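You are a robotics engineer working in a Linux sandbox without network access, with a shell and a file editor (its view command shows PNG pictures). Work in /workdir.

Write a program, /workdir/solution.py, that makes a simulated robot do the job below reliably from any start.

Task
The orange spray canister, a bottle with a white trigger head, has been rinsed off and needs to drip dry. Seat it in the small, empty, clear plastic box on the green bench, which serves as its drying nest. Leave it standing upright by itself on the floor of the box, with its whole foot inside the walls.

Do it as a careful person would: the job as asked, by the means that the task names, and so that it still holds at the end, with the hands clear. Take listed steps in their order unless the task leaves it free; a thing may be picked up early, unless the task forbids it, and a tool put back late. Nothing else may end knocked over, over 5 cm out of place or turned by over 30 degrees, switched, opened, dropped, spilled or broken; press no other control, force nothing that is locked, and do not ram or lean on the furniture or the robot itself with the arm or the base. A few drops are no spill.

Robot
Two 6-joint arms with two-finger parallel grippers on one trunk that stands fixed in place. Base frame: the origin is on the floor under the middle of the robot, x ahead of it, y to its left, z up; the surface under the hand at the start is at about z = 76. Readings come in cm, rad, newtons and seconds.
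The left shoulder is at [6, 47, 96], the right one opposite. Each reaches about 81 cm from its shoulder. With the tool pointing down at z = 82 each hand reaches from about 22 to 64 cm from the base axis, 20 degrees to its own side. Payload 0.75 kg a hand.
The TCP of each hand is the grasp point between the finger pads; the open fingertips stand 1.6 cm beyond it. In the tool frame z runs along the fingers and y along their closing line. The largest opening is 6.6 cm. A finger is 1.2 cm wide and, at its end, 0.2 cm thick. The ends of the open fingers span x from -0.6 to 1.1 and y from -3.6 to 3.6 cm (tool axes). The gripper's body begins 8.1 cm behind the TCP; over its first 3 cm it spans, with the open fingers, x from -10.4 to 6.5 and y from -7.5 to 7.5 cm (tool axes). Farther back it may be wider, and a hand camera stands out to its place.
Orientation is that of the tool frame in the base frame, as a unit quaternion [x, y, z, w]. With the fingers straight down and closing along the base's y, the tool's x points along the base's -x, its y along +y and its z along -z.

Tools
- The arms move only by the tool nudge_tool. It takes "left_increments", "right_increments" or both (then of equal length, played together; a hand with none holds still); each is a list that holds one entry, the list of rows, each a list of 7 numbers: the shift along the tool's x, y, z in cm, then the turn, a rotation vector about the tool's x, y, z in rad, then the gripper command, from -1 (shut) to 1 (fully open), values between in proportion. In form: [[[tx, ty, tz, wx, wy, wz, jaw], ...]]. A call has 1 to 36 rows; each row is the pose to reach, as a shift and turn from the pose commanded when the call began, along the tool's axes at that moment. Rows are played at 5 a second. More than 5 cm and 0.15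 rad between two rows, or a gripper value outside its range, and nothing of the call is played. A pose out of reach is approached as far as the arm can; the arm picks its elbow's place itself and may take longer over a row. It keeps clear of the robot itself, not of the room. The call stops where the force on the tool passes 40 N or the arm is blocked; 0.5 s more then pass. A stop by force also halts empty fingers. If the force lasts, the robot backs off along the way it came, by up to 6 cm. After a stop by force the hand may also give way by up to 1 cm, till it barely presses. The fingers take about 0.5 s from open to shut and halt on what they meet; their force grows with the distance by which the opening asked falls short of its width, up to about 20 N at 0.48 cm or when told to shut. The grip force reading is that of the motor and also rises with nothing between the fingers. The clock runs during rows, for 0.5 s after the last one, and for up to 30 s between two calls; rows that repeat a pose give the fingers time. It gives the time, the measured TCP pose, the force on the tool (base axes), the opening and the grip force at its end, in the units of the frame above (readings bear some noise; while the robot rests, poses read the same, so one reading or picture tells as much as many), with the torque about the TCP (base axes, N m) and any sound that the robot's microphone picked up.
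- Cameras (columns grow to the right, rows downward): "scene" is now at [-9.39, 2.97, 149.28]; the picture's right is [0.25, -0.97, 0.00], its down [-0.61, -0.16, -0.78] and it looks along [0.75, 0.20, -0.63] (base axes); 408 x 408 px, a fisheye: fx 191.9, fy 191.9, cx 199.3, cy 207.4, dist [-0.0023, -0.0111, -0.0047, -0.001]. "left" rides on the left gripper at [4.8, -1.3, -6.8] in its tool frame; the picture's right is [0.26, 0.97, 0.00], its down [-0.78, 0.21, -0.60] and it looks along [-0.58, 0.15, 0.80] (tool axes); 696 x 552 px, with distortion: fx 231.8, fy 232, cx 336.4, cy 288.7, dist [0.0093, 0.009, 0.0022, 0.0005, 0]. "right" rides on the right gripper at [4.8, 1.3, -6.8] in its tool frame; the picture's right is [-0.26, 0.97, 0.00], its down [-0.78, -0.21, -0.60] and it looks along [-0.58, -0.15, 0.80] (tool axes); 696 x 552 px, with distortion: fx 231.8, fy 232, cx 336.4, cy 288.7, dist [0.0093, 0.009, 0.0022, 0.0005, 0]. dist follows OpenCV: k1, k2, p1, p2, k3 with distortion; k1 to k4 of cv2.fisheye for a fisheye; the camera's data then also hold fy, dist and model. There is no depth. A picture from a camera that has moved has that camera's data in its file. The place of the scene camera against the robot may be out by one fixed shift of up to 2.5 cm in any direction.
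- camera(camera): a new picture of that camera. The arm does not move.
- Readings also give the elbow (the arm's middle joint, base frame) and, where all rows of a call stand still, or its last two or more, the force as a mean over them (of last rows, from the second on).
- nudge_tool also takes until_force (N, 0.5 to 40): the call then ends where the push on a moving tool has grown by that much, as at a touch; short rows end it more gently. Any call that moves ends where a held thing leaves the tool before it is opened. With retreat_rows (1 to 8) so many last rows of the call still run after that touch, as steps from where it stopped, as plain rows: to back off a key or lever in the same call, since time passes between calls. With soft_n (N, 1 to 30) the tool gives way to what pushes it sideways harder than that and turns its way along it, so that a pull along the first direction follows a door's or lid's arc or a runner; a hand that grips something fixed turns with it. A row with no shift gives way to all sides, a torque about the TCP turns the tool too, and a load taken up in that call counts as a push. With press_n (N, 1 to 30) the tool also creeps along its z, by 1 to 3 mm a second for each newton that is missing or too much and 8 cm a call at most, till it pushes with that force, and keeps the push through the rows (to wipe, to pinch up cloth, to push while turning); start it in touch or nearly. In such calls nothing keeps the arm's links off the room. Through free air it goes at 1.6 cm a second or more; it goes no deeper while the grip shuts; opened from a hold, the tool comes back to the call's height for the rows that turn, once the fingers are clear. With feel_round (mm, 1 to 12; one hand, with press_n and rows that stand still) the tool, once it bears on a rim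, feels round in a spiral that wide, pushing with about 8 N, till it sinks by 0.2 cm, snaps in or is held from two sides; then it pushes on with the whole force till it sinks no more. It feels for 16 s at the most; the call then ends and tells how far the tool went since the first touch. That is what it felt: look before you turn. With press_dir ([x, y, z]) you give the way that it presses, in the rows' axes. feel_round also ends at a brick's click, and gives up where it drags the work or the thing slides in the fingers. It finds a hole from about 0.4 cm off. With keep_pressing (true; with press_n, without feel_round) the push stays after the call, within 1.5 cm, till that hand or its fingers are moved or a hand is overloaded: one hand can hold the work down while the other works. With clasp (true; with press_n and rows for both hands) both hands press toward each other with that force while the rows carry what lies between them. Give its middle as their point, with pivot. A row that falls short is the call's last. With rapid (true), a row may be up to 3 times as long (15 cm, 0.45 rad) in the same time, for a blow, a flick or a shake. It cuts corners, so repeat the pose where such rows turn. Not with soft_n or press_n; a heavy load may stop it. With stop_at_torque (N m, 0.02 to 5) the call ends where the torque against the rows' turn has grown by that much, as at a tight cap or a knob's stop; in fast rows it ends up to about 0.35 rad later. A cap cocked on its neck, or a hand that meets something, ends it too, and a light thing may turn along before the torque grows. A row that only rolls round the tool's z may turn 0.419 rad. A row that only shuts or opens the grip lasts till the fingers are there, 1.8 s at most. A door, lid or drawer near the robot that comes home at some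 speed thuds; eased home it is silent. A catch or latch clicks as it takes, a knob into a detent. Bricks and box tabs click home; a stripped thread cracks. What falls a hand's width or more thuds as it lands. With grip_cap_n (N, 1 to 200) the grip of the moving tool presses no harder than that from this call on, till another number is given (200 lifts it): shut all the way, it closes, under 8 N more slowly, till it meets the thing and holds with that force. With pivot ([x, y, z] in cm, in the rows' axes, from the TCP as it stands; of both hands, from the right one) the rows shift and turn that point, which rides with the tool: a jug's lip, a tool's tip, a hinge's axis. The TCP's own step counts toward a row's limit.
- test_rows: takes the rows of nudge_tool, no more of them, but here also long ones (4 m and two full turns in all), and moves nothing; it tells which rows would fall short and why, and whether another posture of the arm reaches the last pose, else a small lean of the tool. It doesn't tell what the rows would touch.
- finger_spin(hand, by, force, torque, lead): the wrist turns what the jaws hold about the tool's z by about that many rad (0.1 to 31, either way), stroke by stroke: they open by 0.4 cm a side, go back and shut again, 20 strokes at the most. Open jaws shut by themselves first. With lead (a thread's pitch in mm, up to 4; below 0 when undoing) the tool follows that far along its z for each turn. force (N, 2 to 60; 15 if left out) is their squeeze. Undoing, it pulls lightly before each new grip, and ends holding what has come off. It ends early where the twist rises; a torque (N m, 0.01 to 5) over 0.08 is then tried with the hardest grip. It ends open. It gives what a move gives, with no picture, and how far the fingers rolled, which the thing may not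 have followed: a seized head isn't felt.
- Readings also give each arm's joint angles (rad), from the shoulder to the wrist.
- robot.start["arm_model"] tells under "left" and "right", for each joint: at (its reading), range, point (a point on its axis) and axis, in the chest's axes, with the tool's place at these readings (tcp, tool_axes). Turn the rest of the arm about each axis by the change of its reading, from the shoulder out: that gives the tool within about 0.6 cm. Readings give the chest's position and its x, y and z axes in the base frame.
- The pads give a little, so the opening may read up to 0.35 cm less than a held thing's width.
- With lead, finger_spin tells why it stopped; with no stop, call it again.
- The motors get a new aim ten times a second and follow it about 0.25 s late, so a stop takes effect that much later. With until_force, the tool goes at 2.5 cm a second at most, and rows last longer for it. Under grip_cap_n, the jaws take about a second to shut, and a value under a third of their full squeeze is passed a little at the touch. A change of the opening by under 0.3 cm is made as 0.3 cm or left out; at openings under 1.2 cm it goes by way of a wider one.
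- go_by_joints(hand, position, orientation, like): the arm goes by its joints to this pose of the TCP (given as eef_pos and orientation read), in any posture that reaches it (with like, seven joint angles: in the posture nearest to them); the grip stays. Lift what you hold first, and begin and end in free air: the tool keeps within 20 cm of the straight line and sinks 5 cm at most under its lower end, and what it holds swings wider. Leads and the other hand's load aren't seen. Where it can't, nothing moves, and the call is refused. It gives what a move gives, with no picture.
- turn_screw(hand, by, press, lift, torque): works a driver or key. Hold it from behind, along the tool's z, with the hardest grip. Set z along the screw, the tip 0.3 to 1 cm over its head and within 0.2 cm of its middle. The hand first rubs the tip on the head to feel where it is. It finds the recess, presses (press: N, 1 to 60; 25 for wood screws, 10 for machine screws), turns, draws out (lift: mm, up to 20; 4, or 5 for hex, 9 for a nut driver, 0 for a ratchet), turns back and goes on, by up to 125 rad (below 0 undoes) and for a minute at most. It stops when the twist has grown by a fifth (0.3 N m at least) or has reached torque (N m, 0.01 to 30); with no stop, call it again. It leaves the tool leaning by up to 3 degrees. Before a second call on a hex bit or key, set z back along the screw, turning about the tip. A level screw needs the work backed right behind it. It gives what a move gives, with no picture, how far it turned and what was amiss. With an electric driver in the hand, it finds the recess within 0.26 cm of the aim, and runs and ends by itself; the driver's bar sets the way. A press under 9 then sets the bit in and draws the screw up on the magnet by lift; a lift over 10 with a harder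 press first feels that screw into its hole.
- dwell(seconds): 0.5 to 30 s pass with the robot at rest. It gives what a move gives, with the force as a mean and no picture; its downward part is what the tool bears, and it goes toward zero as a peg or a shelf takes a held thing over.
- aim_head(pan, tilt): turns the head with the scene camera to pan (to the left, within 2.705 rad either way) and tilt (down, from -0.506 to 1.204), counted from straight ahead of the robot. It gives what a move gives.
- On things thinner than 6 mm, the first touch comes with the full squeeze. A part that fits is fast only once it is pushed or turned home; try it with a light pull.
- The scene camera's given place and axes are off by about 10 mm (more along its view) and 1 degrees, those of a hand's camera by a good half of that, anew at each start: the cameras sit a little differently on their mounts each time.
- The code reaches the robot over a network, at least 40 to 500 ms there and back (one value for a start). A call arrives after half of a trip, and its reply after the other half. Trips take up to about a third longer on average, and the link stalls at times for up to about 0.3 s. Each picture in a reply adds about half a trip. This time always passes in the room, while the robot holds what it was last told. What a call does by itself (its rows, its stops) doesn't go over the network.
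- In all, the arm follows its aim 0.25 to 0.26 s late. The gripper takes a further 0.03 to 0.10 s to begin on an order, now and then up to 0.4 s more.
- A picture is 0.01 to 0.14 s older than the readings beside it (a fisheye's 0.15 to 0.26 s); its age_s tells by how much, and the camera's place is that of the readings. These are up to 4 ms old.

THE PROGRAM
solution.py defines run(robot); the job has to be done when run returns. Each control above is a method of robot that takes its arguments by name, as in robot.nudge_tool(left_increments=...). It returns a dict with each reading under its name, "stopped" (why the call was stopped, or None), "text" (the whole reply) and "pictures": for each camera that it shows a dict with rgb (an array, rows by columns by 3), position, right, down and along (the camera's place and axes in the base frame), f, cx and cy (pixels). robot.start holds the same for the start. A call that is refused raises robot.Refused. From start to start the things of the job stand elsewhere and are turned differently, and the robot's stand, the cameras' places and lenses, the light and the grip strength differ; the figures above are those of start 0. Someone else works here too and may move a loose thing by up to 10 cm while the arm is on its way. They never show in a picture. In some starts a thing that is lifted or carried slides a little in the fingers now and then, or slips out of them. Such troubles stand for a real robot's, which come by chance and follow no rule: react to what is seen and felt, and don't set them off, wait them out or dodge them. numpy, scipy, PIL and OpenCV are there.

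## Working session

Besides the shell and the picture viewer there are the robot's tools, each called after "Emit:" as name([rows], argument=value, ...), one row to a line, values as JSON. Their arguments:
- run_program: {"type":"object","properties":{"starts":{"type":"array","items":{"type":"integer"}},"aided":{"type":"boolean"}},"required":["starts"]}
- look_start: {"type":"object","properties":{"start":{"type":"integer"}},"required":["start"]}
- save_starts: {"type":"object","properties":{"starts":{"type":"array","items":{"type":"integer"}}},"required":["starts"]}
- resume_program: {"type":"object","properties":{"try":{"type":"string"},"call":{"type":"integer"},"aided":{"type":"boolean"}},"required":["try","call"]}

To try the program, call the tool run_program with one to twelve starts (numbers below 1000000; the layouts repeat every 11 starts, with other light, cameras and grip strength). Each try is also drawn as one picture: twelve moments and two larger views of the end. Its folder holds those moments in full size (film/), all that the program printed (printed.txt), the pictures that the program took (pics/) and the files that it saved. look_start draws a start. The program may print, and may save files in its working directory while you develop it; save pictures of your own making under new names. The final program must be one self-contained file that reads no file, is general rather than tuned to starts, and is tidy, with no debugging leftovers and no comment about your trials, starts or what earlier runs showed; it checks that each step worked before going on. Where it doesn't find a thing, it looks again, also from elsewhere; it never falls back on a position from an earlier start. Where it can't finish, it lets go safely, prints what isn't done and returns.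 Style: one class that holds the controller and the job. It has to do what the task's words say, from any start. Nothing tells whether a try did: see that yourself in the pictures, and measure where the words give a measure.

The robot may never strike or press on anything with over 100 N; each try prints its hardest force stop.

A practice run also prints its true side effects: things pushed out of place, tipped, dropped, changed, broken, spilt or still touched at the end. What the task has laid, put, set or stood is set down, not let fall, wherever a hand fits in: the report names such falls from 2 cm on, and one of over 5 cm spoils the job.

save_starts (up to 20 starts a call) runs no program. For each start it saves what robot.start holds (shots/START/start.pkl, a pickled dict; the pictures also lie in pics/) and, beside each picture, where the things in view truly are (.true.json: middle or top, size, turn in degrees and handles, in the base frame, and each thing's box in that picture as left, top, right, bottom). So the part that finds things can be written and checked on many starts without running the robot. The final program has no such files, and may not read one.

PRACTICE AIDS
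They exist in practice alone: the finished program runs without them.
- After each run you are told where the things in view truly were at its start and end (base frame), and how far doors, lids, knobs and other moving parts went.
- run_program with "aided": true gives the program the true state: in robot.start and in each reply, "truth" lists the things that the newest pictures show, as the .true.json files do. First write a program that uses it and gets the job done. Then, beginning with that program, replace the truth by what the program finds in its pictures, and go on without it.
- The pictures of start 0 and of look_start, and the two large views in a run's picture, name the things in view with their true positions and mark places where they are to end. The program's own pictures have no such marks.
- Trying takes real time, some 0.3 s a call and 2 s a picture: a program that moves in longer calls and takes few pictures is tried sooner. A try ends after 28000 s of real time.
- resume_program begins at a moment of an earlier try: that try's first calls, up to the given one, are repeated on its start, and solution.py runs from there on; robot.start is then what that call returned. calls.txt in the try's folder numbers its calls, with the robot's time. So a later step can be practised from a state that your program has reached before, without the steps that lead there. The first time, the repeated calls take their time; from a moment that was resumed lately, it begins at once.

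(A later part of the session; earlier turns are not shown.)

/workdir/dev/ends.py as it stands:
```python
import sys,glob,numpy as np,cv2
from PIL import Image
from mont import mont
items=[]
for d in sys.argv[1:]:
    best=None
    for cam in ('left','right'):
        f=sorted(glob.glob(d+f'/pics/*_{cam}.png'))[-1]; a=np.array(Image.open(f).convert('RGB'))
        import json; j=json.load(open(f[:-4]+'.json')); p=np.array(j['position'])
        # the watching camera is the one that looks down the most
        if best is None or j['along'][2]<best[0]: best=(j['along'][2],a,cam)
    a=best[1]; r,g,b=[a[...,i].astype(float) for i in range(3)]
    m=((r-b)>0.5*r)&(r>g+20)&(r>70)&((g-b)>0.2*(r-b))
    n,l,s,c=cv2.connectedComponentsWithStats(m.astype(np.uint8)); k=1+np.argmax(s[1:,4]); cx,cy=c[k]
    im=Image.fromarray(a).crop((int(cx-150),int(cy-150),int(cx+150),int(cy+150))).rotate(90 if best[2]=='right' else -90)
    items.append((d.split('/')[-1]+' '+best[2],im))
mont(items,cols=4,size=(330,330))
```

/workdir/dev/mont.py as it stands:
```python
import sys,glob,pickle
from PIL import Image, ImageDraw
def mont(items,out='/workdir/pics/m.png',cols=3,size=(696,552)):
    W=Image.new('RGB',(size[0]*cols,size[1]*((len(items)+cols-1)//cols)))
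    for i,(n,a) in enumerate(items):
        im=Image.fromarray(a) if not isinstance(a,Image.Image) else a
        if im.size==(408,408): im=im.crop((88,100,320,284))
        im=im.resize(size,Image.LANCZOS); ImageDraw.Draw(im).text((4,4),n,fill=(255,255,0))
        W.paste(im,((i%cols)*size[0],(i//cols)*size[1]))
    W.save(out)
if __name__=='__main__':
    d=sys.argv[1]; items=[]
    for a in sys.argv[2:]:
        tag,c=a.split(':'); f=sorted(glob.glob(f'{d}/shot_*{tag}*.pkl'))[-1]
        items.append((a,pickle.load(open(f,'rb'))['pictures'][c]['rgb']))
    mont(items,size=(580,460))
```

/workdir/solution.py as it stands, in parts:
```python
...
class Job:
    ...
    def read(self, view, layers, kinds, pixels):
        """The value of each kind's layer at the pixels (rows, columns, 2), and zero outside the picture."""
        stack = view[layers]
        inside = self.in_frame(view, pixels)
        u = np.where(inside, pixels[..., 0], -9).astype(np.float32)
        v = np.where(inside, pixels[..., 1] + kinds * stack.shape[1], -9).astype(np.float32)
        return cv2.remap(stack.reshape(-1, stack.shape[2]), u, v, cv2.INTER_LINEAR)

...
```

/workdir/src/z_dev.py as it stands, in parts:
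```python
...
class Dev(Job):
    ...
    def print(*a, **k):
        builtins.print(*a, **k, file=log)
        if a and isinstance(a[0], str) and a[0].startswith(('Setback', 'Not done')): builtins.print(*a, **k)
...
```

```bash
cd /workdir && md5sum solution.py && wc -l solution.py && python3 -c "import ast;ast.parse(open('solution.py').read());print('ok')" && grep -nE "open\(|truth|pickle|imwrite|np\.save|np\.load" solution.py; ls runs | tail -5; cd dev && python3 ends.py ../runs/029_* && ls -la pics/m.png
```

```text
eee273a20a9fd2733353e43985bd2664  solution.py
1197 solution.py
ok
029_start5679
029_start612345
029_start777001
029_start77778
029_start909092ls: cannot access 'pics/m.png': No such file or directory
```

```bash
cd /workdir/dev && cat ends.py; ls -lat . pics ../pics 2>/dev/null | head -30; ls ../runs/029_start909092
```

```text
import sys,glob,numpy as np,cv2
from PIL import Image
from mont import mont
items=[]
for d in sys.argv[1:]:
    best=None
    for cam in ('left','right'):
        f=sorted(glob.glob(d+f'/pics/*_{cam}.png'))[-1]; a=np.array(Image.open(f).convert('RGB'))
        import json; j=json.load(open(f[:-4]+'.json')); p=np.array(j['position'])
        # the watching camera is the one that looks down the most
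        if best is None or j['along'][2]<best[0]: best=(j['along'][2],a,cam)
    a=best[1]; r,g,b=[a[...,i].astype(float) for i in range(3)]
    m=((r-b)>0.5*r)&(r>g+20)&(r>70)&((g-b)>0.2*(r-b))
    n,l,s,c=cv2.connectedComponentsWithStats(m.astype(np.uint8)); k=1+np.argmax(s[1:,4]); cx,cy=c[k]
    im=Image.fromarray(a).crop((int(cx-150),int(cy-150),int(cx+150),int(cy+150))).rotate(90 if best[2]=='right' else -90)
    items.append((d.split('/')[-1]+' '+best[2],im))
mont(items,cols=4,size=(330,330))
.:
total 748
-rw-r--r--  1 agent agent  1000 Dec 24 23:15 errs.py
drwxr-xr-x  2 agent agent  4096 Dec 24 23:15 .
-rw-r--r--  1 agent agent   637 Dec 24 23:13 rep3.py
-rw-r--r--  1 agent agent   542 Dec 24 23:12 rep2.py
-rw-r--r--  1 agent agent 66982 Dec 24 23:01 prog.py
-rw-r--r--  1 agent agent   542 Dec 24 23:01 hyp.py
-rw-r--r--  1 agent agent   816 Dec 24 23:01 slides.py
-rw-r--r--  1 agent agent 14961 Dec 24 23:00 v3.res
-rw-r--r--  1 agent agent 14963 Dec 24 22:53 v2.res
-rw-r--r--  1 agent agent 14937 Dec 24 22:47 base.res
-rw-r--r--  1 agent agent  1706 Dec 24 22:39 bench.py
-rw-r--r--  1 agent agent 40631 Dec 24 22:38 held.pkl
-rw-r--r--  1 agent agent   657 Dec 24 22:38 idx.py
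drwxr-xr-x 12 agent agent  4096 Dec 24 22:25 ..
-rw-r--r--  1 agent agent 66800 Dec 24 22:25 final_v024.py
-rw-r--r--  1 agent agent   995 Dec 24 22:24 rep.py
-rw-r--r--  1 agent agent   769 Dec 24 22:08 t18.py
-rw-r--r--  1 agent agent   636 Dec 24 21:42 t17.py
-rw-r--r--  1 agent agent   571 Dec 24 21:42 t16.py
-rw-r--r--  1 agent agent   736 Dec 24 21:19 t15.py
-rw-r--r--  1 agent agent  2080 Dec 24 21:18 t14.py
-rw-r--r--  1 agent agent   973 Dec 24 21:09 t6.py
-rw-r--r--  1 agent agent  1326 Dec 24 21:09 t10.py
-rw-r--r--  1 agent agent  2100 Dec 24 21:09 t13.py
-rw-r--r--  1 agent agent   554 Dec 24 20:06 one.py
-rw-r--r--  1 agent agent 63225 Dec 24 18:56 final_v016.py
-rw-r--r--  1 agent agent   905 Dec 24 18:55 ends.py
-rw-r--r--  1 agent agent  1651 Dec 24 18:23 t11.py
calls.txt
film
film.png
pics
printed.txt
solution.py
```

```bash
cd /workdir/dev && cat mont.py; ls -la /workdir/*.png /workdir/pics /tmp/*.png 2>/dev/null | tail; cat ../runs/029_start909092/printed.txt; echo ----; cat ../runs/029_start20417/printed.txt
```

```text
import sys,glob,pickle
from PIL import Image, ImageDraw
def mont(items,out='/workdir/pics/m.png',cols=3,size=(696,552)):
    W=Image.new('RGB',(size[0]*cols,size[1]*((len(items)+cols-1)//cols)))
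    for i,(n,a) in enumerate(items):
        im=Image.fromarray(a) if not isinstance(a,Image.Image) else a
        if im.size==(408,408): im=im.crop((88,100,320,284))
        im=im.resize(size,Image.LANCZOS); ImageDraw.Draw(im).text((4,4),n,fill=(255,255,0))
        W.paste(im,((i%cols)*size[0],(i//cols)*size[1]))
    W.save(out)
if __name__=='__main__':
    d=sys.argv[1]; items=[]
    for a in sys.argv[2:]:
        tag,c=a.split(':'); f=sorted(glob.glob(f'{d}/shot_*{tag}*.pkl'))[-1]
        items.append((a,pickle.load(open(f,'rb'))['pictures'][c]['rgb']))
    mont(items,size=(580,460))
/workdir/pics:
total 11456
drwxr-xr-x  2 agent agent    4096 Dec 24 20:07 .
drwxr-xr-x 12 agent agent    4096 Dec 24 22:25 ..
-rw-r--r--  1 agent agent 3462289 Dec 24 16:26 lefts.png
-rw-r--r--  1 agent agent 1648911 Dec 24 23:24 m.png
-rw-r--r--  1 agent agent  506037 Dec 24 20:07 m1.png
-rw-r--r--  1 agent agent 3446460 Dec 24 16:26 rights.png
-rw-r--r--  1 agent agent 2648993 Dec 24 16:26 scenes.png
Setback: the bottle has slid in the fingers
The bottle stands upright in the box.
----
Setback: the bottle isn't where it was
The bottle stands upright in the box.
```

View /workdir/runs/029_start909092/film.png

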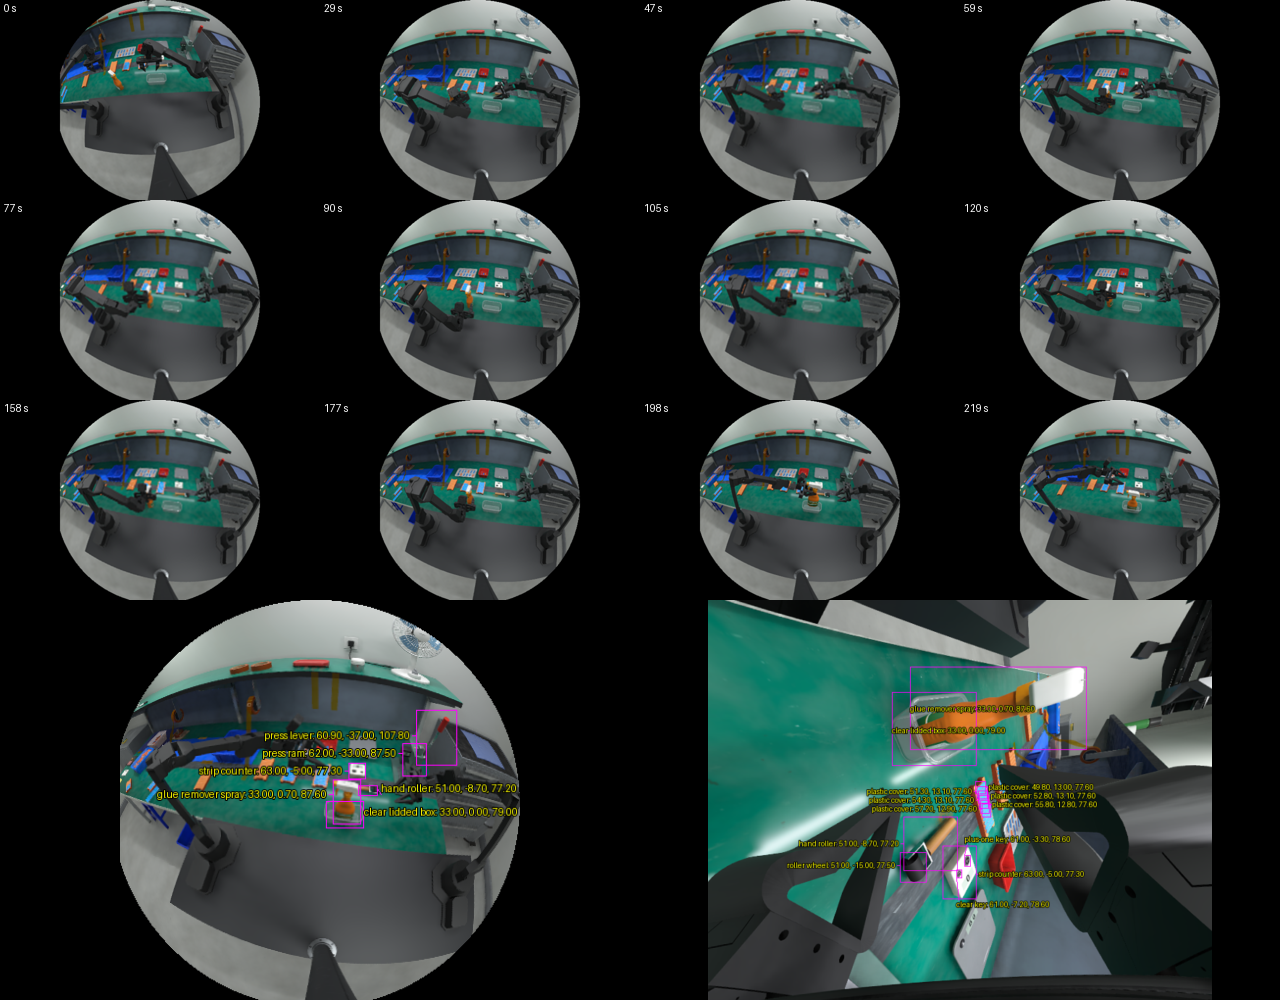

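View /workdir/pics/m.png

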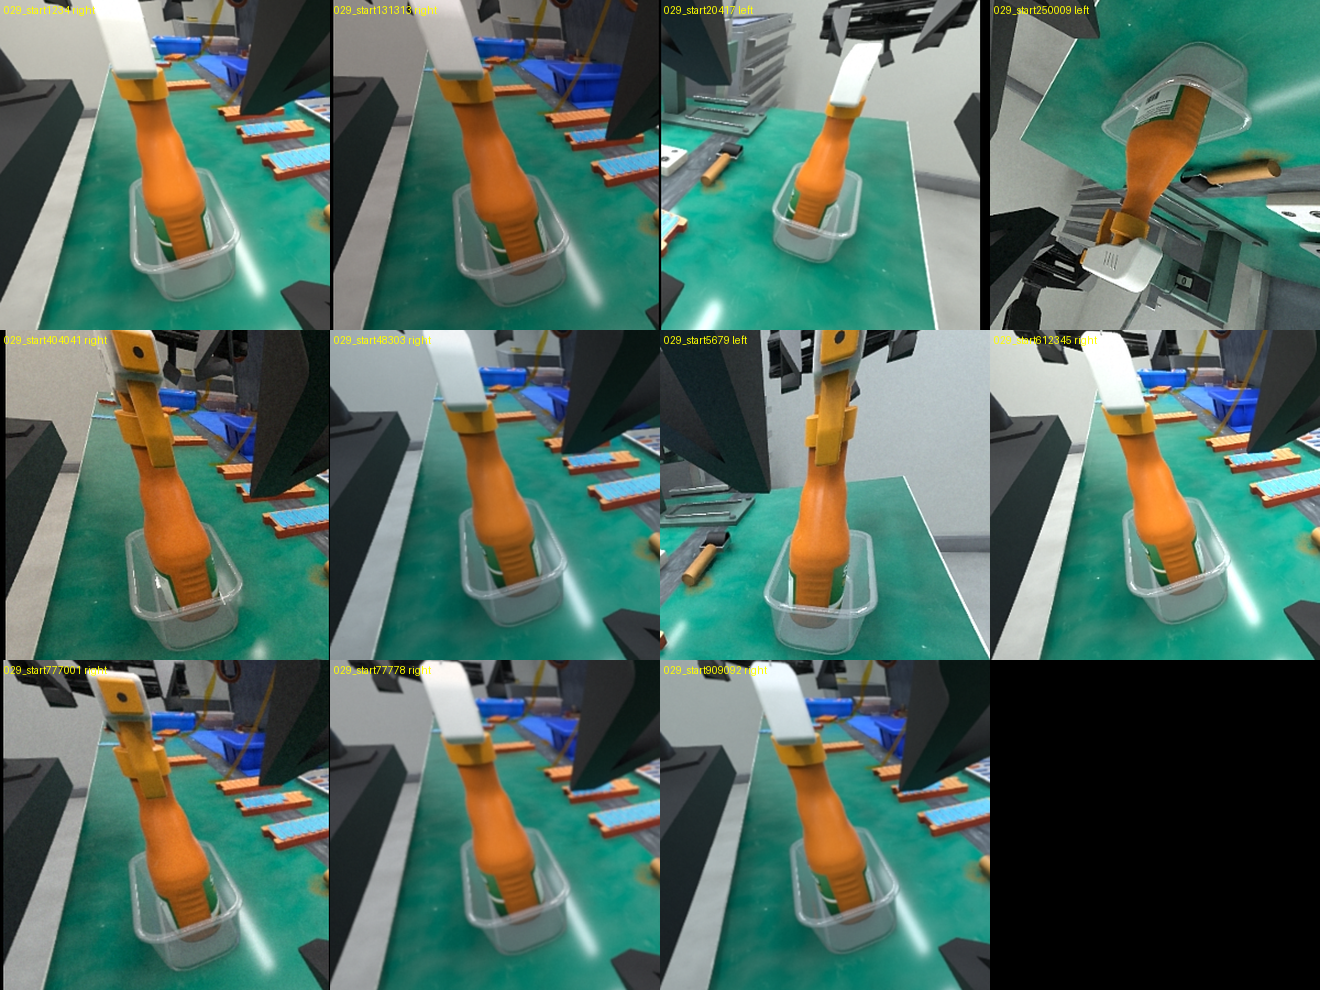

